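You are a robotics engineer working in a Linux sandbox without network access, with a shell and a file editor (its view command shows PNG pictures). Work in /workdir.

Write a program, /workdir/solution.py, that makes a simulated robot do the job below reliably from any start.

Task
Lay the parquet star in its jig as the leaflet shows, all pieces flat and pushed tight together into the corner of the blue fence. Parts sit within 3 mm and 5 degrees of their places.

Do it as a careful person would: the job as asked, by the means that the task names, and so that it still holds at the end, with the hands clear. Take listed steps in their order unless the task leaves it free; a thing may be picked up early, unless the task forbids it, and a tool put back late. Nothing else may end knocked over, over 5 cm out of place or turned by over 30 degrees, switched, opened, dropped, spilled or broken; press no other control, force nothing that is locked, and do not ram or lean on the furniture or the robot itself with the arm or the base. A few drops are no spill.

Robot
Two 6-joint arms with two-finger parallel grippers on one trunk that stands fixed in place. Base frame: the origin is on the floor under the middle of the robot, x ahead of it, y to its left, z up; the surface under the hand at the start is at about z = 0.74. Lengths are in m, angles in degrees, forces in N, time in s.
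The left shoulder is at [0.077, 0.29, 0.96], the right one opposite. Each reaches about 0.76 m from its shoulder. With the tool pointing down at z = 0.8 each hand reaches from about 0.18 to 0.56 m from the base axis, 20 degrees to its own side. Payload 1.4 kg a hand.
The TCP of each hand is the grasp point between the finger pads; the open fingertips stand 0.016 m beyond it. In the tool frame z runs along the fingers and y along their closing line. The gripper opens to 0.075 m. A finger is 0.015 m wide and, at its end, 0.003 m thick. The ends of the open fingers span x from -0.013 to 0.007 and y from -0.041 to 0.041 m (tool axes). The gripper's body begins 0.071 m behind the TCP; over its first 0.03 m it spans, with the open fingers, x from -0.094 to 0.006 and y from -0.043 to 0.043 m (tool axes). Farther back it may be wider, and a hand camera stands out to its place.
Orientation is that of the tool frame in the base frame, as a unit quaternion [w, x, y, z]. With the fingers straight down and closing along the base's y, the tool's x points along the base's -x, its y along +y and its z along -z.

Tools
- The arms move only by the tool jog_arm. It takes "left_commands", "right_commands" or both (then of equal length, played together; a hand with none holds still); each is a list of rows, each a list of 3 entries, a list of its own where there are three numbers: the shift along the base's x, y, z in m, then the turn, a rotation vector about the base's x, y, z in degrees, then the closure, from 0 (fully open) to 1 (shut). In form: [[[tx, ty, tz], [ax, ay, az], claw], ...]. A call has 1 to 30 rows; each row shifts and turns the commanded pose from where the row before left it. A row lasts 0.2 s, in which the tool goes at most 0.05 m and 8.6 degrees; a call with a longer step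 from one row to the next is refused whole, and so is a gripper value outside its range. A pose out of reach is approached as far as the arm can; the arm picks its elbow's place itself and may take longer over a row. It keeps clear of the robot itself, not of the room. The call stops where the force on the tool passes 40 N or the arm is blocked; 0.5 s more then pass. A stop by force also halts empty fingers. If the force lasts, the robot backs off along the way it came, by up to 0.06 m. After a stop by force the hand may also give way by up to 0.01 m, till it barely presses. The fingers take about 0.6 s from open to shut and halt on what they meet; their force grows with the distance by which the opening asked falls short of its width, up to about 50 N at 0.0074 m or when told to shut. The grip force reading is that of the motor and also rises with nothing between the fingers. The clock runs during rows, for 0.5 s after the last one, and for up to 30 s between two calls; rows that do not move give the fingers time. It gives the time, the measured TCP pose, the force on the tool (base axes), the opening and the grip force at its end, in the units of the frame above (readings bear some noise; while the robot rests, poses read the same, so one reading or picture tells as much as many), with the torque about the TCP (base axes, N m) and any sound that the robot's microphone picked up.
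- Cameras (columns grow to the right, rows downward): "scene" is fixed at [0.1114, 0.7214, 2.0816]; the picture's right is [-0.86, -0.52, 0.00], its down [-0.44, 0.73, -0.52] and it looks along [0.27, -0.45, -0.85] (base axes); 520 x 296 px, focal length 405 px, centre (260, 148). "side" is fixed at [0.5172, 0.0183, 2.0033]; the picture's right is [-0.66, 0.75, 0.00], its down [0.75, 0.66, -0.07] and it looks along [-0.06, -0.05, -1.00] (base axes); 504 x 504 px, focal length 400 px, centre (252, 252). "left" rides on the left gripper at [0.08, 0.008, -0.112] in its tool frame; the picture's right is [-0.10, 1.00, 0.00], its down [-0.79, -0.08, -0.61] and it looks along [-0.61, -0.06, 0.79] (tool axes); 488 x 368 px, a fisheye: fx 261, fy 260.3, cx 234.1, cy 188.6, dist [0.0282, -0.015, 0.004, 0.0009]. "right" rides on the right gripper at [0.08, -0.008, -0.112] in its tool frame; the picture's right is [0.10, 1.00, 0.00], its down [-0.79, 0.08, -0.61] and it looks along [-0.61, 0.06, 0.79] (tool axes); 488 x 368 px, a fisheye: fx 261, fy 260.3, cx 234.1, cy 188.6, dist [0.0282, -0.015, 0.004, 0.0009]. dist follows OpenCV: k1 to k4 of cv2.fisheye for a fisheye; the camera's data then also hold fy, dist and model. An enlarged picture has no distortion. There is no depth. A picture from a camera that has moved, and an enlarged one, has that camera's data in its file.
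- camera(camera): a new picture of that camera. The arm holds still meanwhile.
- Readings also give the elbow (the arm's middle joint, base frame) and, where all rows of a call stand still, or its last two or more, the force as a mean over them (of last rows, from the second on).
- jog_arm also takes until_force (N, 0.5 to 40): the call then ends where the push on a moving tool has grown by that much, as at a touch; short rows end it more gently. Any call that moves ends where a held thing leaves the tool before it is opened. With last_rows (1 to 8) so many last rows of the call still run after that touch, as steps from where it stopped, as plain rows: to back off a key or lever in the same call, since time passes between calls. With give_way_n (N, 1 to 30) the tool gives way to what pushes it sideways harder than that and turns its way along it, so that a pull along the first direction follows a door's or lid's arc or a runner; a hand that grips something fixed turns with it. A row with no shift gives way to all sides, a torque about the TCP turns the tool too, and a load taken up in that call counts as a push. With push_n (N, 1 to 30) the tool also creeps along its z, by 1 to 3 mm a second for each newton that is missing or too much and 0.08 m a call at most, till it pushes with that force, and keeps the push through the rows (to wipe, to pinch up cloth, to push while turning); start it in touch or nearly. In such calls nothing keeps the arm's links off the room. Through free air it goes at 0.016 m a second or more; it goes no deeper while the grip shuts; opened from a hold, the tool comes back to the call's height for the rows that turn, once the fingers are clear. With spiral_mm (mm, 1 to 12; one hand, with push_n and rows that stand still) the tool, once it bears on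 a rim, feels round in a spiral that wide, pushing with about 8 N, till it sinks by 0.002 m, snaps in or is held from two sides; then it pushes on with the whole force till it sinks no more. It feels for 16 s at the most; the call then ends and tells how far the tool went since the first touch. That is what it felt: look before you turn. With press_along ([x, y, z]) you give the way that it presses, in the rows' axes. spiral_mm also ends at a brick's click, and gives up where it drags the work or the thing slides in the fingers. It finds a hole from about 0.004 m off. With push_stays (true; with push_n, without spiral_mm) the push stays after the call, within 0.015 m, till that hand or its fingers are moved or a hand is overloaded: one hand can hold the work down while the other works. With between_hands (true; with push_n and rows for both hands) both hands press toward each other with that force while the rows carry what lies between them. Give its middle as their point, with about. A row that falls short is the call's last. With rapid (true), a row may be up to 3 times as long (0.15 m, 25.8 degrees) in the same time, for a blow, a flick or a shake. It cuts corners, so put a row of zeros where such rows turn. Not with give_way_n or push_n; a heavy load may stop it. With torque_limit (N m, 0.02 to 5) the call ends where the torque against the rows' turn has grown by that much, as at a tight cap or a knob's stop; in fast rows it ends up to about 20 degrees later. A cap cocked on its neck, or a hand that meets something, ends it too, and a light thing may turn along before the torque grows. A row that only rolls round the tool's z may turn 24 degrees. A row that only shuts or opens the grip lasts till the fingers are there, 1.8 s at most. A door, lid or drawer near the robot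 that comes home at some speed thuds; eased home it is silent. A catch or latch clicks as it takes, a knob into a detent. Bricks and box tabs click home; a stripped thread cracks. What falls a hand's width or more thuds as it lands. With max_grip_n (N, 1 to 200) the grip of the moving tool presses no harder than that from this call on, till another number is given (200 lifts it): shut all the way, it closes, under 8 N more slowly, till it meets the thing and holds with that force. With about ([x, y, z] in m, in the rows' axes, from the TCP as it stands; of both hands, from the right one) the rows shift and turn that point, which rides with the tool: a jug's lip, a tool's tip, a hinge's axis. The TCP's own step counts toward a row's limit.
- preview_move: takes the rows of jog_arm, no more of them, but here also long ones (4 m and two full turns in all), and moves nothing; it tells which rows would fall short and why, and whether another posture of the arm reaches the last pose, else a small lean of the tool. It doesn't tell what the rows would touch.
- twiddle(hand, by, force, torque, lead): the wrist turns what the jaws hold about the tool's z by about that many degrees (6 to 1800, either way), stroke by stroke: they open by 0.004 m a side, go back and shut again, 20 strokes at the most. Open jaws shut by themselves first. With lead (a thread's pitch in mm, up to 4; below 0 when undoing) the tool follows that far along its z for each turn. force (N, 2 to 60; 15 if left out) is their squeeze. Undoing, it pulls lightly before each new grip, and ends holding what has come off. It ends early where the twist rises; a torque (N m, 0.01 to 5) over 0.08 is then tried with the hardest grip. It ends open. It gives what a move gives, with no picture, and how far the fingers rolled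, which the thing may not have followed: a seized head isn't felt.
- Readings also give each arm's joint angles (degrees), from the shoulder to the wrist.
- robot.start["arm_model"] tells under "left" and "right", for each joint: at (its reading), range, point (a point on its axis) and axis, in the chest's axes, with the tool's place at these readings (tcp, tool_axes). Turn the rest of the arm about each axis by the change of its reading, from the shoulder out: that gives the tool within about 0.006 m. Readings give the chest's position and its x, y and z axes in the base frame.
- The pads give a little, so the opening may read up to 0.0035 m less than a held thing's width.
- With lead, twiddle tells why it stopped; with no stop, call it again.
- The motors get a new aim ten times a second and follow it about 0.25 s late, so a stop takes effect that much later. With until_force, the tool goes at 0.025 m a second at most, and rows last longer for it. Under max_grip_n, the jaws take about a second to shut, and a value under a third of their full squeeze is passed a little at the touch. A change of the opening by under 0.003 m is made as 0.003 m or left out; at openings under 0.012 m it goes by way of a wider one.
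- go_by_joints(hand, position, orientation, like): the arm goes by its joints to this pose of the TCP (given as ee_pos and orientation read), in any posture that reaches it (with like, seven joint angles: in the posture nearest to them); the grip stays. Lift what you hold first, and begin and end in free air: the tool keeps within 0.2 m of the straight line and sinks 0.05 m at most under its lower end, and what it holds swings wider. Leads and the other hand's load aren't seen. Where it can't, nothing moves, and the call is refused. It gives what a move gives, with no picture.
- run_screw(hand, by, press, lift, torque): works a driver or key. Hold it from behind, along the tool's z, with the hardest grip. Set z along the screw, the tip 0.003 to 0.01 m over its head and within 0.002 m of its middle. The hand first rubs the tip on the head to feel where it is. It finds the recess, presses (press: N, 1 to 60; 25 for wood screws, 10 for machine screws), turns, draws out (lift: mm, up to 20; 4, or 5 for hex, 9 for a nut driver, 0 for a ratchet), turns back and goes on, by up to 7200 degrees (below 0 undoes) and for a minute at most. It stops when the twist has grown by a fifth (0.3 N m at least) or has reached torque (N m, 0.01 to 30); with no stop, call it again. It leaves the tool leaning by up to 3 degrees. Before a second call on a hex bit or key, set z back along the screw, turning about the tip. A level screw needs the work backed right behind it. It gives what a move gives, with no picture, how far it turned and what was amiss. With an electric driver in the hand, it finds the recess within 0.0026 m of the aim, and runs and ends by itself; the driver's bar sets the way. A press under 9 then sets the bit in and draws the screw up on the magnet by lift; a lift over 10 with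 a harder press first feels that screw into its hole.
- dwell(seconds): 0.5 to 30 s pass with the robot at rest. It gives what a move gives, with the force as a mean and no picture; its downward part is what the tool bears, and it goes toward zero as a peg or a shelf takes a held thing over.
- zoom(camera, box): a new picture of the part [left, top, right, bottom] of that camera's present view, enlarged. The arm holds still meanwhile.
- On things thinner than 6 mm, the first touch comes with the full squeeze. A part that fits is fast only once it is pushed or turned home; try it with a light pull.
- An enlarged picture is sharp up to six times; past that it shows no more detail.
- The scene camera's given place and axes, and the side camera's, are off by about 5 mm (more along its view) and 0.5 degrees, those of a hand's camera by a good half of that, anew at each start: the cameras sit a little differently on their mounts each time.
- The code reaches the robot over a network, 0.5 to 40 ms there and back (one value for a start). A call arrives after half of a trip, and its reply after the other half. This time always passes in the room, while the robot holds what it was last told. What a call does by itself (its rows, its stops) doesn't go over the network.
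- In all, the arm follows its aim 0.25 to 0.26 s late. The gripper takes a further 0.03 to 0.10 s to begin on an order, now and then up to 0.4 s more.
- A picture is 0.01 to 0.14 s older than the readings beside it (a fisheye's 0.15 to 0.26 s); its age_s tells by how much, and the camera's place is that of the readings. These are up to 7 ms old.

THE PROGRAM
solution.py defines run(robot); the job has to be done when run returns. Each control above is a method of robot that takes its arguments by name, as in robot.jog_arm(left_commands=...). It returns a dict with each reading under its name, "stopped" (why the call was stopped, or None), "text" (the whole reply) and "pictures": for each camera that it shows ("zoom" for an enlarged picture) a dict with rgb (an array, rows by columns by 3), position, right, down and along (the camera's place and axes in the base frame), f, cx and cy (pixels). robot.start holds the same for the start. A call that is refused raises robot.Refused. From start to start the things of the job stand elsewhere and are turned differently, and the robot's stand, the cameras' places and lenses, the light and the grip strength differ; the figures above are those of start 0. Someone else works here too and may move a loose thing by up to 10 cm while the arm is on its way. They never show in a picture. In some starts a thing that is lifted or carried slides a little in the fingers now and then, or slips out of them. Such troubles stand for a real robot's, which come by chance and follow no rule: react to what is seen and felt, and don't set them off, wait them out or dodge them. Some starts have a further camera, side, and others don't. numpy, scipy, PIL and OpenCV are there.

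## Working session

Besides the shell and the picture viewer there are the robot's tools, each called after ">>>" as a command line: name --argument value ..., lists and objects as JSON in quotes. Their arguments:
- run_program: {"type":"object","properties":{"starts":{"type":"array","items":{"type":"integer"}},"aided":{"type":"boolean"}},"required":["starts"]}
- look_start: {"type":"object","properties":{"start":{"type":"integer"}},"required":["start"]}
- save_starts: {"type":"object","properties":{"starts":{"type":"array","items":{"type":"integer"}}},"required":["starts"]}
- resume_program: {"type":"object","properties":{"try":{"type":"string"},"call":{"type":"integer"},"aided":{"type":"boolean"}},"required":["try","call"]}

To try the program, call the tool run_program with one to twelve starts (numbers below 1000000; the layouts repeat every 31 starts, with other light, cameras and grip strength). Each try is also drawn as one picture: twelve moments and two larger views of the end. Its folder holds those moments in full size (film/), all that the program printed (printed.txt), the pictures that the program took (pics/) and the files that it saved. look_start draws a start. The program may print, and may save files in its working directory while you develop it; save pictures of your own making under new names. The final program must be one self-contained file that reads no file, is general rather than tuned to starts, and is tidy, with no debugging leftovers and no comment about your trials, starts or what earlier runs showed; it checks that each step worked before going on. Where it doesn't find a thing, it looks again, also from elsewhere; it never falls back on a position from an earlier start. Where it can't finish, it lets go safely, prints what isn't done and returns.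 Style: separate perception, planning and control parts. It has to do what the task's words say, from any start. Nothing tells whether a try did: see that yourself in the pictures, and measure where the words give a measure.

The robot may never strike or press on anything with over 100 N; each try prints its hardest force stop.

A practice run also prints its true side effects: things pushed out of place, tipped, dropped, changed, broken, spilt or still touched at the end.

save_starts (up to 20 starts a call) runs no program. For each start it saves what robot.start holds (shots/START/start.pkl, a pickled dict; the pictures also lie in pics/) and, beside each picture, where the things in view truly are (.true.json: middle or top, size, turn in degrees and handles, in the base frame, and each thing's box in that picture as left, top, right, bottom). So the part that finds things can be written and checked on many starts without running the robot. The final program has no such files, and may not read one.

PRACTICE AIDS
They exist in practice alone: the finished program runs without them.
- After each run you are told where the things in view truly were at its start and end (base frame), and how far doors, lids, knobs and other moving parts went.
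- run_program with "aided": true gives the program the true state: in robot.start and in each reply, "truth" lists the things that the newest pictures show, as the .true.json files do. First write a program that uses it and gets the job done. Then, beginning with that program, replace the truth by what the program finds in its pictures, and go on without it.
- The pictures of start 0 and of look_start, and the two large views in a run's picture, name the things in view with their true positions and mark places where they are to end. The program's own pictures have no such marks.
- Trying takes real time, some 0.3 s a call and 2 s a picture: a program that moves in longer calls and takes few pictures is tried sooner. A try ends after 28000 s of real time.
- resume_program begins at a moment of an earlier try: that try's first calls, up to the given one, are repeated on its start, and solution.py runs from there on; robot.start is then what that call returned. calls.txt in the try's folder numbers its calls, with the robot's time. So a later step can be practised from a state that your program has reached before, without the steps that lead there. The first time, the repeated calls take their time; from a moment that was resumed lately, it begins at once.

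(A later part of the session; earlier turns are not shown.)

>>> run_program --starts '[213,211,199,172,209,205,184,198]'

```text
start 213: the program ran to its end; ended at 2340 s after 846 calls; force stops 0; side effects: none; picture: runs/067_start213/film.png
truly, at the start (base frame, m): maple diamond middle [0.345, 0.096, 0.749], turned -14.0 degrees; walnut diamond middle [0.336, -0.178, 0.749], turned 104.0 degrees; maple diamond middle [0.458, 0.112, 0.749], turned -83.0 degrees; walnut diamond middle [0.383, -0.344, 0.749], turned -171.0 degrees; maple diamond middle [0.35, -0.445, 0.749], turned 70.0 degrees; walnut diamond middle [0.326, 0.207, 0.749], turned 154.0 degrees; maple diamond middle [0.473, -0.55, 0.749], turned -165.0 degrees; walnut diamond middle [0.794, 0.231, 0.749], turned 144.0 degrees; oak square middle [0.544, 0.081, 0.749], turned -68.0 degrees; cherry triangle middle [0.627, 0.371, 0.749], turned -81.0 degrees; ash border strip middle [0.432, 0.373, 0.749], turned 95.0 degrees; oak square middle [0.692, -0.183, 0.749], turned 174.0 degrees; cherry triangle middle [0.512, -0.451, 0.749], turned -179.0 degrees; ash border strip middle [0.614, -0.395, 0.749], turned -97.0 degrees; oak square middle [0.34, 0.011, 0.749], turned -176.0 degrees; cherry triangle middle [0.52, 0.308, 0.749], turned 53.0 degrees
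truly, at the end (base frame, m): maple diamond middle [0.475, -0.118, 0.761], turned -157.0 degrees; walnut diamond middle [0.541, -0.052, 0.761], turned 68.0 degrees; maple diamond middle [0.502, -0.052, 0.761], turned -67.0 degrees; walnut diamond middle [0.568, -0.118, 0.761], turned 157.0 degrees; maple diamond middle [0.541, -0.145, 0.761], turned 112.0 degrees; walnut diamond middle [0.475, -0.079, 0.761], turned 158.0 degrees; maple diamond middle [0.568, -0.079, 0.761], turned -158.0 degrees; walnut diamond middle [0.502, -0.145, 0.761], turned 68.0 degrees; oak square middle [0.456, -0.033, 0.761], turned -90.0 degrees; cherry triangle middle [0.521, -0.172, 0.761], turned 0.0 degrees; ash border strip middle [0.628, -0.099, 0.761], turned 90.0 degrees; oak square middle [0.456, -0.165, 0.761], turned -180.0 degrees; cherry triangle middle [0.595, -0.099, 0.761], turned 90.0 degrees; ash border strip middle [0.521, 0.008, 0.761], turned 180.0 degrees; oak square middle [0.587, -0.164, 0.761], turned 90.0 degrees; cherry triangle middle [0.521, -0.025, 0.761], turned -180.0 degrees
DONE {'search': 1, 'carry': 24, 'push': 41, 'fetch': 12} cpu 266 max err 1.7

start 211: the program ran to its end; ended at 2074 s after 758 calls; force stops 0; side effects: none; picture: runs/067_start211/film.png
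truly, at the start (base frame, m): maple diamond middle [0.312, 0.198, 0.749], turned -114.0 degrees; walnut diamond middle [0.28, -0.256, 0.749], turned 142.0 degrees; maple diamond middle [0.424, 0.477, 0.749], turned 111.0 degrees; walnut diamond middle [0.386, -0.28, 0.749], turned -87.0 degrees; maple diamond middle [0.358, -0.406, 0.749], turned -161.0 degrees; walnut diamond middle [0.326, 0.338, 0.749], turned -20.0 degrees; maple diamond middle [0.552, -0.547, 0.749], turned 11.0 degrees; walnut diamond middle [0.772, 0.271, 0.749], turned 66.0 degrees; oak square middle [0.413, 0.157, 0.749], turned 87.0 degrees; cherry triangle middle [0.441, 0.308, 0.749], turned -103.0 degrees; ash border strip middle [0.548, 0.235, 0.749], turned -78.0 degrees; oak square middle [0.706, -0.35, 0.749], turned 170.0 degrees; cherry triangle middle [0.471, -0.459, 0.749], turned -177.0 degrees; ash border strip middle [0.578, -0.369, 0.749], turned -89.0 degrees; oak square middle [0.311, 0.46, 0.749], turned -87.0 degrees; cherry triangle middle [0.651, 0.433, 0.749], turned -137.0 degrees
truly, at the end (base frame, m): maple diamond middle [0.491, -0.095, 0.761], turned 112.0 degrees; walnut diamond middle [0.518, -0.068, 0.761], turned 157.0 degrees; maple diamond middle [0.452, -0.002, 0.761], turned 113.0 degrees; walnut diamond middle [0.491, -0.002, 0.761], turned -112.0 degrees; maple diamond middle [0.518, -0.029, 0.761], turned -158.0 degrees; walnut diamond middle [0.425, -0.029, 0.761], turned -22.0 degrees; maple diamond middle [0.425, -0.068, 0.761], turned 22.0 degrees; walnut diamond middle [0.452, -0.095, 0.761], turned -113.0 degrees; oak square middle [0.537, 0.017, 0.761], turned 180.0 degrees; cherry triangle middle [0.545, -0.049, 0.761], turned 90.0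 degrees; ash border strip middle [0.471, 0.058, 0.761], turned -180.0 degrees; oak square middle [0.406, -0.114, 0.761], turned -90.0 degrees; cherry triangle middle [0.471, 0.025, 0.761], turned -180.0 degrees; ash border strip middle [0.578, -0.049, 0.761], turned 90.0 degrees; oak square middle [0.406, 0.017, 0.761], turned 90.0 degrees; cherry triangle middle [0.396, -0.047, 0.761], turned -90.0 degrees
DONE {'carry': 23, 'push': 42, 'fetch': 6} cpu 222 max err 0.7

start 199: the program ran to its end; ended at 4707 s after 1766 calls; force stops 1, the hardest at 43 N; side effects: none; picture: runs/067_start199/film.png
truly, at the start (base frame, m): maple diamond middle [0.268, 0.165, 0.749], turned -52.0 degrees; walnut diamond middle [0.294, -0.115, 0.749], turned -119.0 degrees; maple diamond middle [0.359, 0.273, 0.749], turned -91.0 degrees; walnut diamond middle [0.432, -0.146, 0.749], turned 8.0 degrees; maple diamond middle [0.354, -0.245, 0.749], turned 52.0 degrees; walnut diamond middle [0.426, 0.51, 0.749], turned 88.0 degrees; maple diamond middle [0.382, -0.409, 0.749], turned -101.0 degrees; walnut diamond middle [0.311, 0.411, 0.749], turned -96.0 degrees; oak square middle [0.483, 0.245, 0.749], turned -98.0 degrees; cherry triangle middle [0.439, 0.419, 0.749], turned -1.0 degrees; ash border strip middle [0.568, 0.35, 0.749], turned -89.0 degrees; oak square middle [0.717, -0.279, 0.749], turned 117.0 degrees; cherry triangle middle [0.489, -0.348, 0.749], turned 161.0 degrees; ash border strip middle [0.575, -0.278, 0.749], turned -88.0 degrees; oak square middle [0.487, 0.338, 0.749], turned -176.0 degrees; cherry triangle middle [0.545, 0.546, 0.749], turned 92.0 degrees
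truly, at the end (base frame, m): maple diamond middle [0.424, 0.032, 0.761], turned -158.0 degrees; walnut diamond middle [0.452, 0.005, 0.761], turned -113.0 degrees; maple diamond middle [0.518, 0.07, 0.761], turned 23.0 degrees; walnut diamond middle [0.518, 0.032, 0.761], turned -22.0 degrees; maple diamond middle [0.491, 0.005, 0.761], turned -68.0 degrees; walnut diamond middle [0.491, 0.098, 0.761], turned -112.0 degrees; maple diamond middle [0.452, 0.098, 0.761], turned -67.0 degrees; walnut diamond middle [0.425, 0.071, 0.761], turned 158.0 degrees; oak square middle [0.406, 0.117, 0.761], turned -180.0 degrees; cherry triangle middle [0.471, -0.022, 0.761], turned 0.0 degrees; ash border strip middle [0.578, 0.051, 0.761], turned 90.0 degrees; oak square middle [0.405, -0.014, 0.761], turned 180.0 degrees; cherry triangle middle [0.471, 0.125, 0.761], turned -180.0 degrees; ash border strip middle [0.471, 0.158, 0.761], turned 180.0 degrees; oak square middle [0.537, 0.117, 0.761], turned -180.0 degrees; cherry triangle middle [0.395, 0.052, 0.761], turned -91.0 degrees
UNFINISHED piece 20 of 20 (ash strip) could not be laid {'carry': 20, 'push': 30, 'fetch': 4, 'seek': 64, 'rake': 11, 'rescue': 11, 'search': 2} cpu 860 max err 1.7

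start 172: the program ran to its end; ended at 2215 s after 791 calls; force stops 0; side effects: none; picture: runs/067_start172/film.png
truly, at the start (base frame, m): maple diamond middle [0.278, 0.115, 0.749], turned -72.0 degrees; walnut diamond middle [0.483, -0.143, 0.749], turned 63.0 degrees; maple diamond middle [0.309, 0.313, 0.749], turned -173.0 degrees; walnut diamond middle [0.381, -0.183, 0.749], turned -92.0 degrees; maple diamond middle [0.298, -0.185, 0.749], turned 114.0 degrees; walnut diamond middle [0.314, 0.534, 0.749], turned 57.0 degrees; maple diamond middle [0.35, -0.289, 0.749], turned 171.0 degrees; walnut diamond middle [0.389, 0.389, 0.749], turned -16.0 degrees; oak square middle [0.429, 0.245, 0.749], turned -91.0 degrees; cherry triangle middle [0.429, 0.463, 0.749], turned -179.0 degrees; ash border strip middle [0.565, 0.355, 0.749], turned -90.0 degrees; oak square middle [0.285, -0.052, 0.749], turned -127.0 degrees; cherry triangle middle [0.603, -0.461, 0.749], turned 29.0 degrees; ash border strip middle [0.565, -0.255, 0.749], turned -90.0 degrees; oak square middle [0.503, 0.346, 0.749], turned -104.0 degrees; cherry triangle middle [0.49, 0.545, 0.749], turned -91.0 degrees
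truly, at the end (base frame, m): maple diamond middle [0.425, 0.032, 0.761], turned -157.0 degrees; walnut diamond middle [0.425, 0.071, 0.761], turned -22.0 degrees; maple diamond middle [0.452, 0.098, 0.761], turned 113.0 degrees; walnut diamond middle [0.491, 0.098, 0.761], turned -112.0 degrees; maple diamond middle [0.518, 0.071, 0.761], turned -158.0 degrees; walnut diamond middle [0.518, 0.032, 0.761], turned -23.0 degrees; maple diamond middle [0.491, 0.005, 0.761], turned -68.0 degrees; walnut diamond middle [0.452, 0.004, 0.761], turned 68.0 degrees; oak square middle [0.405, 0.117, 0.761], turned -90.0 degrees; cherry triangle middle [0.471, 0.125, 0.761], turned -180.0 degrees; ash border strip middle [0.471, -0.057, 0.761], turned 0.0 degrees; oak square middle [0.406, -0.015, 0.761], turned 0.0 degrees; cherry triangle middle [0.397, 0.052, 0.761], turned -90.0 degrees; ash border strip middle [0.578, 0.051, 0.761], turned 90.0 degrees; oak square middle [0.537, 0.117, 0.761], turned -90.0 degrees; cherry triangle middle [0.545, 0.051, 0.761], turned 90.0 degrees
DONE {'search': 1, 'carry': 25, 'push': 39, 'fetch': 3} cpu 240 max err 0.9

start 209: the program ran to its end; ended at 2117 s after 753 calls; force stops 0; side effects: none; picture: runs/067_start209/film.png
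truly, at the start (base frame, m): maple diamond middle [0.26, 0.254, 0.749], turned 65.0 degrees; walnut diamond middle [0.297, -0.157, 0.749], turned 169.0 degrees; maple diamond middle [0.374, 0.285, 0.749], turned -156.0 degrees; walnut diamond middle [0.405, -0.174, 0.749], turned -100.0 degrees; maple diamond middle [0.291, -0.395, 0.749], turned 51.0 degrees; walnut diamond middle [0.314, 0.408, 0.749], turned -88.0 degrees; maple diamond middle [0.388, -0.323, 0.749], turned -89.0 degrees; walnut diamond middle [0.431, 0.418, 0.749], turned -56.0 degrees; oak square middle [0.483, 0.284, 0.749], turned 84.0 degrees; cherry triangle middle [0.711, 0.354, 0.749], turned 171.0 degrees; ash border strip middle [0.563, 0.332, 0.749], turned -95.0 degrees; oak square middle [0.487, -0.161, 0.749], turned -90.0 degrees; cherry triangle middle [0.765, -0.221, 0.749], turned -158.0 degrees; ash border strip middle [0.562, -0.256, 0.749], turned -83.0 degrees; oak square middle [0.591, 0.572, 0.749], turned 105.0 degrees; cherry triangle middle [0.442, 0.582, 0.749], turned 70.0 degrees
truly, at the end (base frame, m): maple diamond middle [0.425, 0.032, 0.761], turned 23.0 degrees; walnut diamond middle [0.452, 0.005, 0.761], turned -112.0 degrees; maple diamond middle [0.452, 0.098, 0.761], turned 113.0 degrees; walnut diamond middle [0.518, 0.032, 0.761], turned 157.0 degrees; maple diamond middle [0.491, 0.005, 0.761], turned -68.0 degrees; walnut diamond middle [0.424, 0.071, 0.761], turned -22.0 degrees; maple diamond middle [0.518, 0.071, 0.761], turned 22.0 degrees; walnut diamond middle [0.491, 0.098, 0.761], turned -112.0 degrees; oak square middle [0.537, 0.117, 0.761], turned 90.0 degrees; cherry triangle middle [0.471, 0.125, 0.761], turned -180.0 degrees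; ash border strip middle [0.47, -0.057, 0.761], turned 1.0 degrees; oak square middle [0.537, -0.014, 0.761], turned 180.0 degrees; cherry triangle middle [0.397, 0.052, 0.761], turned -90.0 degrees; ash border strip middle [0.578, 0.051, 0.761], turned 90.0 degrees; oak square middle [0.406, -0.015, 0.761], turned 0.0 degrees; cherry triangle middle [0.472, -0.023, 0.761], turned -1.0 degrees
DONE {'carry': 21, 'push': 41, 'fetch': 2} cpu 250 max err 1.5

start 205: the program ran to its end; ended at 2484 s after 878 calls; force stops 1, the hardest at 40 N; side effects: none; picture: runs/067_start205/film.png
truly, at the start (base frame, m): maple diamond middle [0.345, 0.314, 0.749], turned 80.0 degrees; walnut diamond middle [0.34, -0.038, 0.749], turned -99.0 degrees; maple diamond middle [0.43, 0.353, 0.749], turned -86.0 degrees; walnut diamond middle [0.333, -0.177, 0.749], turned -108.0 degrees; maple diamond middle [0.327, -0.328, 0.749], turned 85.0 degrees; walnut diamond middle [0.334, 0.469, 0.749], turned 94.0 degrees; maple diamond middle [0.438, -0.294, 0.749], turned -100.0 degrees; walnut diamond middle [0.429, 0.484, 0.749], turned -81.0 degrees; oak square middle [0.533, 0.302, 0.749], turned -24.0 degrees; cherry triangle middle [0.788, 0.443, 0.749], turned -83.0 degrees; ash border strip middle [0.51, 0.638, 0.749], turned 10.0 degrees; oak square middle [0.525, -0.104, 0.749], turned -142.0 degrees; cherry triangle middle [0.527, -0.24, 0.749], turned -177.0 degrees; ash border strip middle [0.611, -0.228, 0.749], turned -93.0 degrees; oak square middle [0.513, 0.394, 0.749], turned 99.0 degrees; cherry triangle middle [0.521, 0.532, 0.749], turned -10.0 degrees
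truly, at the end (base frame, m): maple diamond middle [0.502, 0.148, 0.761], turned 113.0 degrees; walnut diamond middle [0.501, 0.055, 0.761], turned -112.0 degrees; maple diamond middle [0.568, 0.121, 0.761], turned 22.0 degrees; walnut diamond middle [0.541, 0.148, 0.761], turned -112.0 degrees; maple diamond middle [0.474, 0.082, 0.761], turned -157.0 degrees; walnut diamond middle [0.475, 0.121, 0.761], turned -22.0 degrees; maple diamond middle [0.54, 0.055, 0.761], turned -67.0 degrees; walnut diamond middle [0.568, 0.082, 0.761], turned 158.0 degrees; oak square middle [0.587, 0.167, 0.761], turned 0.0 degrees; cherry triangle middle [0.447, 0.102, 0.761], turned -89.0 degrees; ash border strip middle [0.628, 0.101, 0.761], turned 90.0 degrees; oak square middle [0.454, 0.035, 0.761], turned -179.0 degrees; cherry triangle middle [0.521, 0.175, 0.761], turned -180.0 degrees; ash border strip middle [0.521, 0.208, 0.761], turned 180.0 degrees; oak square middle [0.587, 0.036, 0.761], turned 90.0 degrees; cherry triangle middle [0.52, 0.028, 0.761], turned 0.0 degrees
DONE {'carry': 24, 'push': 53, 'fetch': 11} cpu 248 max err 1.2

start 184: the program ran to its end; ended at 2086 s after 746 calls; force stops 0; side effects: none; picture: runs/067_start184/film.png
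truly, at the start (base frame, m): maple diamond middle [0.301, -0.042, 0.749], turned 117.0 degrees; walnut diamond middle [0.286, -0.214, 0.749], turned -91.0 degrees; maple diamond middle [0.426, 0.234, 0.749], turned 1.0 degrees; walnut diamond middle [0.363, -0.179, 0.749], turned -97.0 degrees; maple diamond middle [0.322, -0.403, 0.749], turned 86.0 degrees; walnut diamond middle [0.311, 0.274, 0.749], turned 134.0 degrees; maple diamond middle [0.41, -0.352, 0.749], turned -79.0 degrees; walnut diamond middle [0.393, 0.436, 0.749], turned -119.0 degrees; oak square middle [0.77, 0.357, 0.749], turned 35.0 degrees; cherry triangle middle [0.512, 0.462, 0.749], turned -86.0 degrees; ash border strip middle [0.57, 0.377, 0.749], turned -89.0 degrees; oak square middle [0.469, -0.183, 0.749], turned -97.0 degrees; cherry triangle middle [0.481, -0.48, 0.749], turned 160.0 degrees; ash border strip middle [0.554, -0.287, 0.749], turned -86.0 degrees; oak square middle [0.496, 0.367, 0.749], turned -150.0 degrees; cherry triangle middle [0.406, 0.548, 0.749], turned 3.0 degrees
truly, at the end (base frame, m): maple diamond middle [0.425, 0.032, 0.761], turned -157.0 degrees; walnut diamond middle [0.452, 0.005, 0.761], turned -113.0 degrees; maple diamond middle [0.518, 0.071, 0.761], turned 22.0 degrees; walnut diamond middle [0.518, 0.032, 0.761], turned 158.0 degrees; maple diamond middle [0.452, 0.098, 0.761], turned 113.0 degrees; walnut diamond middle [0.425, 0.071, 0.761], turned 158.0 degrees; maple diamond middle [0.491, 0.005, 0.761], turned -68.0 degrees; walnut diamond middle [0.491, 0.098, 0.761], turned 68.0 degrees; oak square middle [0.405, 0.117, 0.761], turned -90.0 degrees; cherry triangle middle [0.545, 0.051, 0.761], turned 90.0 degrees; ash border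 strip middle [0.578, 0.051, 0.761], turned 90.0 degrees; oak square middle [0.537, -0.014, 0.761], turned 180.0 degrees; cherry triangle middle [0.471, 0.125, 0.761], turned -180.0 degrees; ash border strip middle [0.471, 0.158, 0.761], turned -180.0 degrees; oak square middle [0.537, 0.117, 0.761], turned 90.0 degrees; cherry triangle middle [0.397, 0.052, 0.761], turned -89.0 degrees
DONE {'search': 1, 'carry': 21, 'push': 39, 'fetch': 6} cpu 247 max err 0.6

start 198: the program ran to its end; ended at 2006 s after 710 calls; force stops 0; side effects: none; picture: runs/067_start198/film.png
truly, at the start (base frame, m): maple diamond middle [0.298, 0.291, 0.749], turned -75.0 degrees; walnut diamond middle [0.298, -0.191, 0.749], turned 73.0 degrees; maple diamond middle [0.372, 0.262, 0.749], turned -86.0 degrees; walnut diamond middle [0.384, -0.173, 0.749], turned 88.0 degrees; maple diamond middle [0.319, -0.322, 0.749], turned -46.0 degrees; walnut diamond middle [0.385, 0.417, 0.749], turned -87.0 degrees; maple diamond middle [0.439, -0.319, 0.749], turned -149.0 degrees; walnut diamond middle [0.395, 0.533, 0.749], turned -178.0 degrees; oak square middle [0.472, 0.258, 0.749], turned -91.0 degrees; cherry triangle middle [0.46, 0.398, 0.749], turned 74.0 degrees; ash border strip middle [0.533, 0.348, 0.749], turned -91.0 degrees; oak square middle [0.502, -0.152, 0.749], turned -64.0 degrees; cherry triangle middle [0.403, -0.419, 0.749], turned 160.0 degrees; ash border strip middle [0.565, -0.255, 0.749], turned -90.0 degrees; oak square middle [0.703, 0.358, 0.749], turned 39.0 degrees; cherry triangle middle [0.62, 0.544, 0.749], turned -54.0 degrees
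truly, at the end (base frame, m): maple diamond middle [0.452, 0.098, 0.761], turned -68.0 degrees; walnut diamond middle [0.452, 0.005, 0.761], turned 68.0 degrees; maple diamond middle [0.518, 0.071, 0.761], turned 22.0 degrees; walnut diamond middle [0.491, 0.098, 0.761], turned 67.0 degrees; maple diamond middle [0.424, 0.032, 0.761], turned 23.0 degrees; walnut diamond middle [0.424, 0.071, 0.761], turned -22.0 degrees; maple diamond middle [0.491, 0.005, 0.761], turned 112.0 degrees; walnut diamond middle [0.518, 0.032, 0.761], turned 157.0 degrees; oak square middle [0.537, 0.117, 0.761], turned -90.0 degrees; cherry triangle middle [0.545, 0.051, 0.761], turned 90.0 degrees; ash border strip middle [0.578, 0.05, 0.761], turned 90.0 degrees; oak square middle [0.537, -0.014, 0.761], turned -90.0 degrees; cherry triangle middle [0.471, 0.125, 0.761], turned 180.0 degrees; ash border strip middle [0.471, 0.158, 0.761], turned 180.0 degrees; oak square middle [0.406, -0.014, 0.761], turned -90.0 degrees; cherry triangle middle [0.396, 0.052, 0.761], turned -89.0 degrees
DONE {'carry': 22, 'push': 32, 'fetch': 3} cpu 213 max err 1.5
```

```bash
cd /workdir/runs; for d in 067_*; do echo $d $(grep -c "picked False" $d/log.txt); done; grep -n -E "RAKE|RESCUE|NOTFLAT|STOPPED|ANEW|SEARCH|lower False|picked False|UNFIN|PROPPED" 067_start199/log.txt | head -60; grep -n CARRY 067_start199/log.txt | tail -4
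```

```text
067_start172 1
067_start184 1
067_start198 0
067_start199 0
067_start205 0
067_start209 0
067_start211 0
067_start213 0
674:1618 RAKE left (465,131,767 h-79 t0 r0) by [ 0. 80.] cost 8.1
675:1622     lower False [-2.99  1.65  5.39] sent [ 3.03 -1.54 -4.  ] F [-4.9  2.  14. ]
693:1652 RESCUE left r14 (410,92,775 h4 t12 r0) open 50 -> (386,35,771 h-58 t12 r-0)  cost -0.0
712:1690 RESCUE left r14 (298,60,766 h38 t12 r0) open 44 -> (344,14,781 h17 t53 r79) ROLL cost 3.7
713:1695    STOPPED stopped in row 8 (left hand): the force on the tool passed its limit at 43 N (the readings are from after the stop); the commanded pose is now the measured one
714:1696     lower False [-19.14   2.44  23.99] sent [-19.14   2.44  23.99] F [-0.5  1.1  3.9]
736:1737 RESCUE left r14 (358,46,756 h-98 t12 r0) open 46 -> (341,19,758 h-82 t12 r-0)  cost -0.3
737:1742     lower False [ 3.28  2.52 13.27] sent [0. 0. 0.] F [-0.9  2.1 28.9]
798:1887 RAKE left (538,89,772 h-7 t18 r0) by [ -0. -15.] cost 0.3
831:1965 RAKE left (534,55,782 h8 t36 r0) by [ -0. -30.] cost 0.8
851:2009 RESCUE right s0 (534,-8,780 h12 t24 r0) open 73 -> (426,-1,775 h66 t24 r0)  cost -0.0
874:2050 NOTFLAT s0
875:2051 RAKE right (560,-57,762 h-28 t36 r0) by [-10.  17.] cost 11.8
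876:2055     lower False [ 2.47  5.4  11.71] sent [0. 0. 0.] F [-5.5 -0.9 10.5]
961:2240 SEARCH, have 9
1007:2389 RESCUE left r2 (307,-64,769 h4 t12 r0) open 49 -> (358,-2,770 h-113 t12 r-0)  cost 0.7
1008:2393     lower False [-16.24  -1.59  11.09] sent [0. 0. 0.] F [ 1.1 -1.2 19.2]
1047:2494 RESCUE left w6 (511,46,793 h-5 t24 r0) open 58 -> (363,26,776 h-131 t24 r0)  cost 1.0
1072:2535 RAKE left (497,2,780 h-59 t18 r0) by [-13.  -8.] cost 0.3
1084:2552 RESCUE left t7 (458,-16,777 h0 t12 r0) open 60 -> (380,24,769 h-143 t12 r-0)  cost 3.7
1119:2612 RAKE left (508,146,803 h-81 t0 r0) by [-45.  -2.] cost 1.3
1139:2645 RAKE left (509,142,805 h-81 t36 r0) by [-45.  -4.] cost 1.7
1159:2678 RAKE left (509,148,803 h39 t0 r0) by [-45.  -3.] cost 1.4
1213:2768 RAKE left (525,102,821 h-83 t18 r0) by [-42.  15.] cost 1.8
1276:2873 NOTFLAT w6
1284:2889 RAKE left (520,104,819 h-10 t18 r0) by [-44.   8.] cost 1.9
1302:2916 RESCUE left w6 (481,118,794 h-19 t12 r0) open 58 -> (379,37,796 h8 t12 r0)  cost 2.9
1323:2946 RAKE left (518,95,816 h35 t18 r0) by [-42.  15.] cost 2.0
1362:3014 SEARCH, have 10
1432:3188 RESCUE left r2 (253,73,761 h2 t0 r0) open 49 -> (314,257,756 h-4 t0 r0)  cost 1.1
1433:3192     lower False [-5.22 -2.37  9.09] sent [0. 0. 0.] F [ 3.7  2.8 22.5]
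1452:3230 RESCUE right r2 (288,51,760 h9 t0 r0) open 51 -> (316,-144,762 h-1 t0 r0)  cost 0.9
1473:3277 RESCUE left r2 (241,13,759 h8 t0 r0) open 50 -> (363,-2,770 h-105 t0 r-0)  cost 0.8
1474:3281     lower False [-10.62   0.14  14.05] sent [0. 0. 0.] F [ 3.9  3.2 30.7]
1478:3283 UNFINISHED piece 20 of 20 (ash strip) could not be laid {'carry': 20, 'push': 30, 'fetch': 4, 'seek': 64, 'rake': 11, 'rescue': 11, 'search': 2} cpu 860
321: 757 CARRY left t7 (429,417,0) (430,423,747 h0 t24 r0) open 57 -> (-121,-231,0) final cost 2.4
340: 812 CARRY left t4 (540,554,92) (533,555,747 h92 t24 r0) open 57 -> (-225,-124,-90) final cost 2.5
363: 868 CARRY right r15 (589,-245,-104) (589,-242,744 h-104 t0 r0) open 46 -> (-133,-241,0) final cost 2.1
409: 988 CARRY left r2 (641,335,-49) (630,346,748 h-49 t35 r0) open 46 -> (-253,-130,-90) final cost 3.6
```

View /workdir/runs/067_start199/film.png

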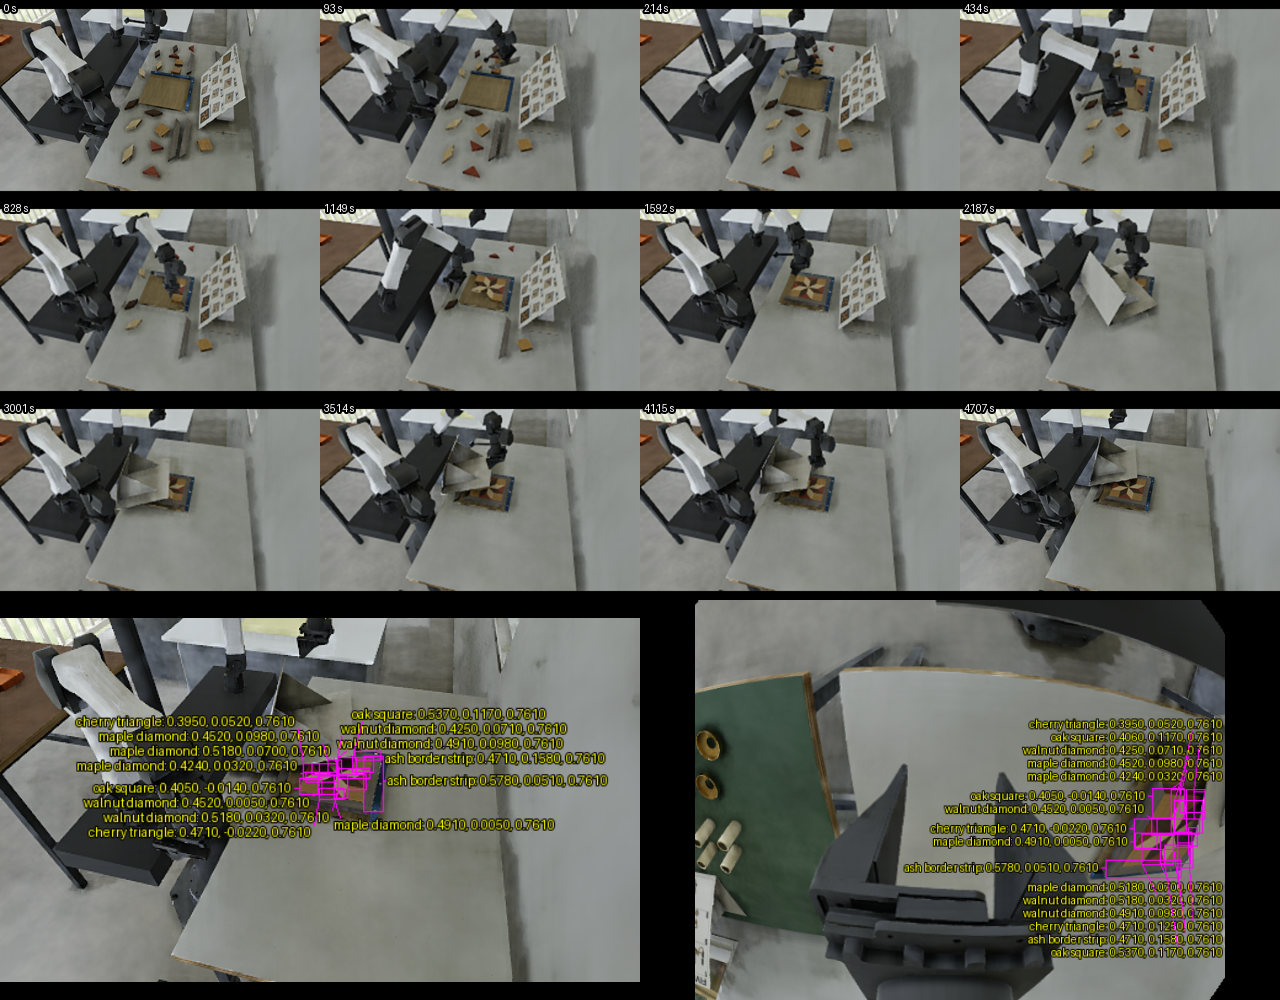

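```bash
cd /workdir/runs/067_start199; sed -n 380,480p log.txt | cut -c1-200; ls film
```

```text
 920     lower True [-1.05 -1.2  -1.4 ] sent [0. 0. 0.] F [-2.6  3.2  1.8]
 921     stroke lag [-4.33 -3.47 -1.54] F [-5.1  1.9  2.6]
 926       pic 125 l tip [-0.18  0.14  1.18] seen 9 0.91  
 928       pic 126 l tip [-0.21 -0.17  0.04] seen 8 0.94  
 928       unpropped r15 0.94
 928    pushed (466,-50,0) miss [-0.11 -0.4 ] -0.0 | T4(-1.4,0.3,-0.9)
 934       pic 127 l tip [ 0.79  1.34 -1.58] seen 20 0.89 J0.78 
 943       pic 128 l tip [-0.93 -0.8   0.24] seen 18 0.89 J0.73 
 943 ===== D
 943 fetch ['r2']
 949       pic 129 l tip [-0.26  1.52  1.01] seen 1 0.91  
 951 DRAG left r2 (742,433,-84) (763,430,761 h27 t48 r-90) open 0 by [-24. -28.] gain 13.6 expect (722,410,-84)
 954       pic 130 l tip [0.37 1.96 1.54] seen 1 0.78  
 954     aimed r2 True 0.78 [-1.38 -1.64 -1.49]
 958     stroke lag [ 9.31  4.5  12.94] F [6.5 2.6 1.6]
 962       pic 131 l tip [-0.52 -1.66 -1.9 ] seen 1 0.87  r2 moved 5
 962    pushed (724,407,-86) miss [ 1.63 -3.52] -2.1 | T4(-1.3,-0.6,-0.5)
 962 fetch ['r2']
 965 PUSH left r2 (724,407,-86) (729,533,748 h10 t49 r74) open 0 by [-49. -68.] gain 39.3 expect (690,369,-66)
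 967     lower True [-1.63 -1.95 -0.85] sent [0. 0. 0.] F [-8.7 -3.6  1.6]
 970     stroke lag [3.83 5.28 4.73] F [ 5.8  3.  -1. ]
 975       pic 132 l tip [ 0.26 -0.17  0.45] seen 1 0.83  r2 moved 22
 975    pushed (697,359,-78) miss [ 7.25 -9.18] -12.5 | T4(-1.3,-0.6,-0.5)
 975 fetch ['r2']
 977 PUSH left r2 (697,359,-78) (726,427,750 h8 t49 r0) open 56 by [-75. -39.] gain 57.8 expect (636,337,-48)
 979     lower True [ 0.22 -2.28  0.2 ] sent [0. 0. 0.] F [-2.9 -1.9  1.2]
 982     stroke lag [2.51 2.1  0.86] F [ 4.4  1.7 -1.5]
 988       pic 133 l tip [ 0.39 -0.2   0.72] seen 1 0.80  r2 moved 5
 988    pushed (641,335,-49) miss [ 4.82 -2.29] -0.7 | T4(-1.3,-0.6,-0.5)
 988 CARRY left r2 (641,335,-49) (630,346,748 h-49 t35 r0) open 46 -> (-253,-130,-90) final cost 3.6
 991     lower True [-1.51 -1.27  1.1 ] sent [0. 0. 0.] F [-0.7 -0.5  0.5]
 992     shut 26.8
 992     picked True 26.8
1003       pic 134 l tip [-0.39  0.27 -0.49] seen 0 0.00  held 0.79 [ 0.48  0.17 -1.82] -0.2
1005     lower True [-0.83  0.03 -0.08] sent [0. 0. 0.] F [-0.5  0.6  0.7]
1010       pic 135 l tip [-0.01  0.01 -0.01] seen 4 0.65  LOST m8 0.98
1010    carried True off [-0.06  2.18] 1.0
1014       pic 136 l tip [-0.  0. -0.] seen 2 0.50  LOST s3 0.91 LOST w6 0.83 LOST t7 0.86 LOST m8 0.98 LOST w9 0.95 LOST w10 0.92 LOST t12 0.93 LOST t13 0.93 LOST s16 0.92 LOST m17 0.96 LOST w19 0.95
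1018       pic 137 l tip [-0.  0. -0.] seen 1 0.78  LOST r1 0.51 LOST m5 0.98 LOST s11 0.84 LOST r15 0.48 LOST m18 0.98
1021       pic 138 l tip [-0.  0. -0.] seen 1 0.68  LOST t4 0.47
1025       pic 139 l tip [-0.  0. -0.] seen 0 0.00  LOST r1 0.51
1028       pic 140 l tip [-0.  0. -0.] seen 0 0.00  LOST s0 0.97
1030       pic 141 l tip [-0.  0. -0.] seen 0 0.00  
1034       pic 142 l tip [-0.  0. -0.] seen 0 0.00  LOST s0 0.97
1041       pic 143 l tip [-0.  0. -0.] seen 0 0.00  LOST r14 0.52
1046       pic 144 l tip [-0.  0. -0.] seen 0 0.00  LOST r2 0.68
1046 SEEK r2 (332,50,-89)
1049       pic 145 l tip [-0.  0. -0.] seen 0 0.00  
1051       stray r2 1 (335,-87,z21 n1.00) 0.86 flat
1053       pic 146 l tip [-0.  0. -0.] seen 0 0.00  
1057       stray r2 2 (334,-87,z21 n1.00) 0.87 flat
1060       pic 147 l tip [-0.  0. -0.] seen 0 0.00  
1063       stray r2 3 (342,-87,z21 n1.00) 0.89 flat
1067       pic 148 l tip [-0.  0. -0.] seen 0 0.00  
1074       stray r2 4 (342,-88,z21 n1.00) 0.88 flat
1079       pic 149 l tip [-0.  0. -0.] seen 0 0.00  
1086       stray r2 5 (334,-88,z21 n1.00) 0.81 flat
1086 SEE_TO r2
1101       pic 150 r tip [-0.48  0.53  0.71] seen 0 0.00  
1107       pic 151 r tip [-0.06  0.04  0.06] seen 0 0.00  
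1111       stray r2 2 (369,-106,z9 n1.00) 0.64 flat
1111    seen to False
1111    sought False (332,50,-89)
1111 SEEK s0 (530,124,1)
1118       pic 152 l tip [-0.  0. -0.] seen 0 0.00  
1118       stray s0 1 (572,25,z58 n0.67) 0.18 
1120       pic 153 l tip [-0.  0. -0.] seen 0 0.00  
1122       stray s0 2 (576,26,z53 n0.67) -0.04 
1124       pic 154 l tip [-0.  0. -0.] seen 0 0.00  
1129       stray s0 3 (578,48,z56 n0.63) -0.07 
1132       pic 155 l tip [-0.  0. -0.] seen 0 0.00  
1135       stray s0 4 (570,60,z63 n0.62) -0.03 
1139       pic 156 l tip [ 0. -0. -0.] seen 0 0.00  
1143       stray s0 5 (576,43,z51 n0.71) -0.03 
1143    sought False (530,124,1)
1143 SEEK r1 (572,59,91)
1150       pic 157 l tip [ 0. -0.  0.] seen 0 0.00  
1153       stray r1 1 (491,58,z52 n0.74) 0.94 
1156       pic 158 l tip [ 0. -0.  0.] seen 0 0.00  
1157       stray r1 2 (493,39,z47 n0.82) 0.86 
1160       pic 159 l tip [ 0. -0.  0.] seen 0 0.00  
1167       stray r1 3 (513,17,z58 n0.57) 0.76 
1170       pic 160 l tip [ 0. -0.  0.] seen 0 0.00  
1174       stray r1 4 (532,5,z51 n0.51) 0.76 
1178       pic 161 l tip [ 0. -0.  0.] seen 0 0.00  
1184       stray r1 5 (577,58,z21 n1.00) 0.67 flat
1184    sought False (572,59,91)
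1190       pic 162 l tip [ 0. -0. -0.] seen 0 0.00  LOST s3 0.91
1192       pic 163 l tip [ 0. -0.  0.] seen 0 0.00  
1195       pic 164 l tip [-0. -0. -0.] seen 0 0.00  
1195 SEEK s3 (399,123,1)
1197       pic 165 l tip [-0. -0. -0.] seen 0 0.00  
1198       stray s3 1 (520,163,z62 n0.08) 0.33 
1202       pic 166 l tip [-0. -0. -0.] seen 0 0.00  
1204       stray s3 2 (509,165,z59 n-0.10) 0.19 
1207       pic 167 l tip [-0. -0. -0.] seen 0 0.00  
1209       stray s3 3 (509,169,z60 n0.22) 0.15 
1212       pic 168 l tip [-0. -0.  0.] seen 0 0.00  
1215       stray s3 4 (515,171,z61 n-0.33) 0.12 
1219       pic 169 l tip [-0. -0.  0.] seen 0 0.00  
1223       stray s3 5 (519,170,z61 n0.31) 0.04 
00_0s.png
01_93s.png
02_214s.png
03_434s.png
04_828s.png
05_1149s.png
06_1592s.png
07_2187s.png
08_3001s.png
09_3514s.png
10_4115s.png
11_4707s.png
```

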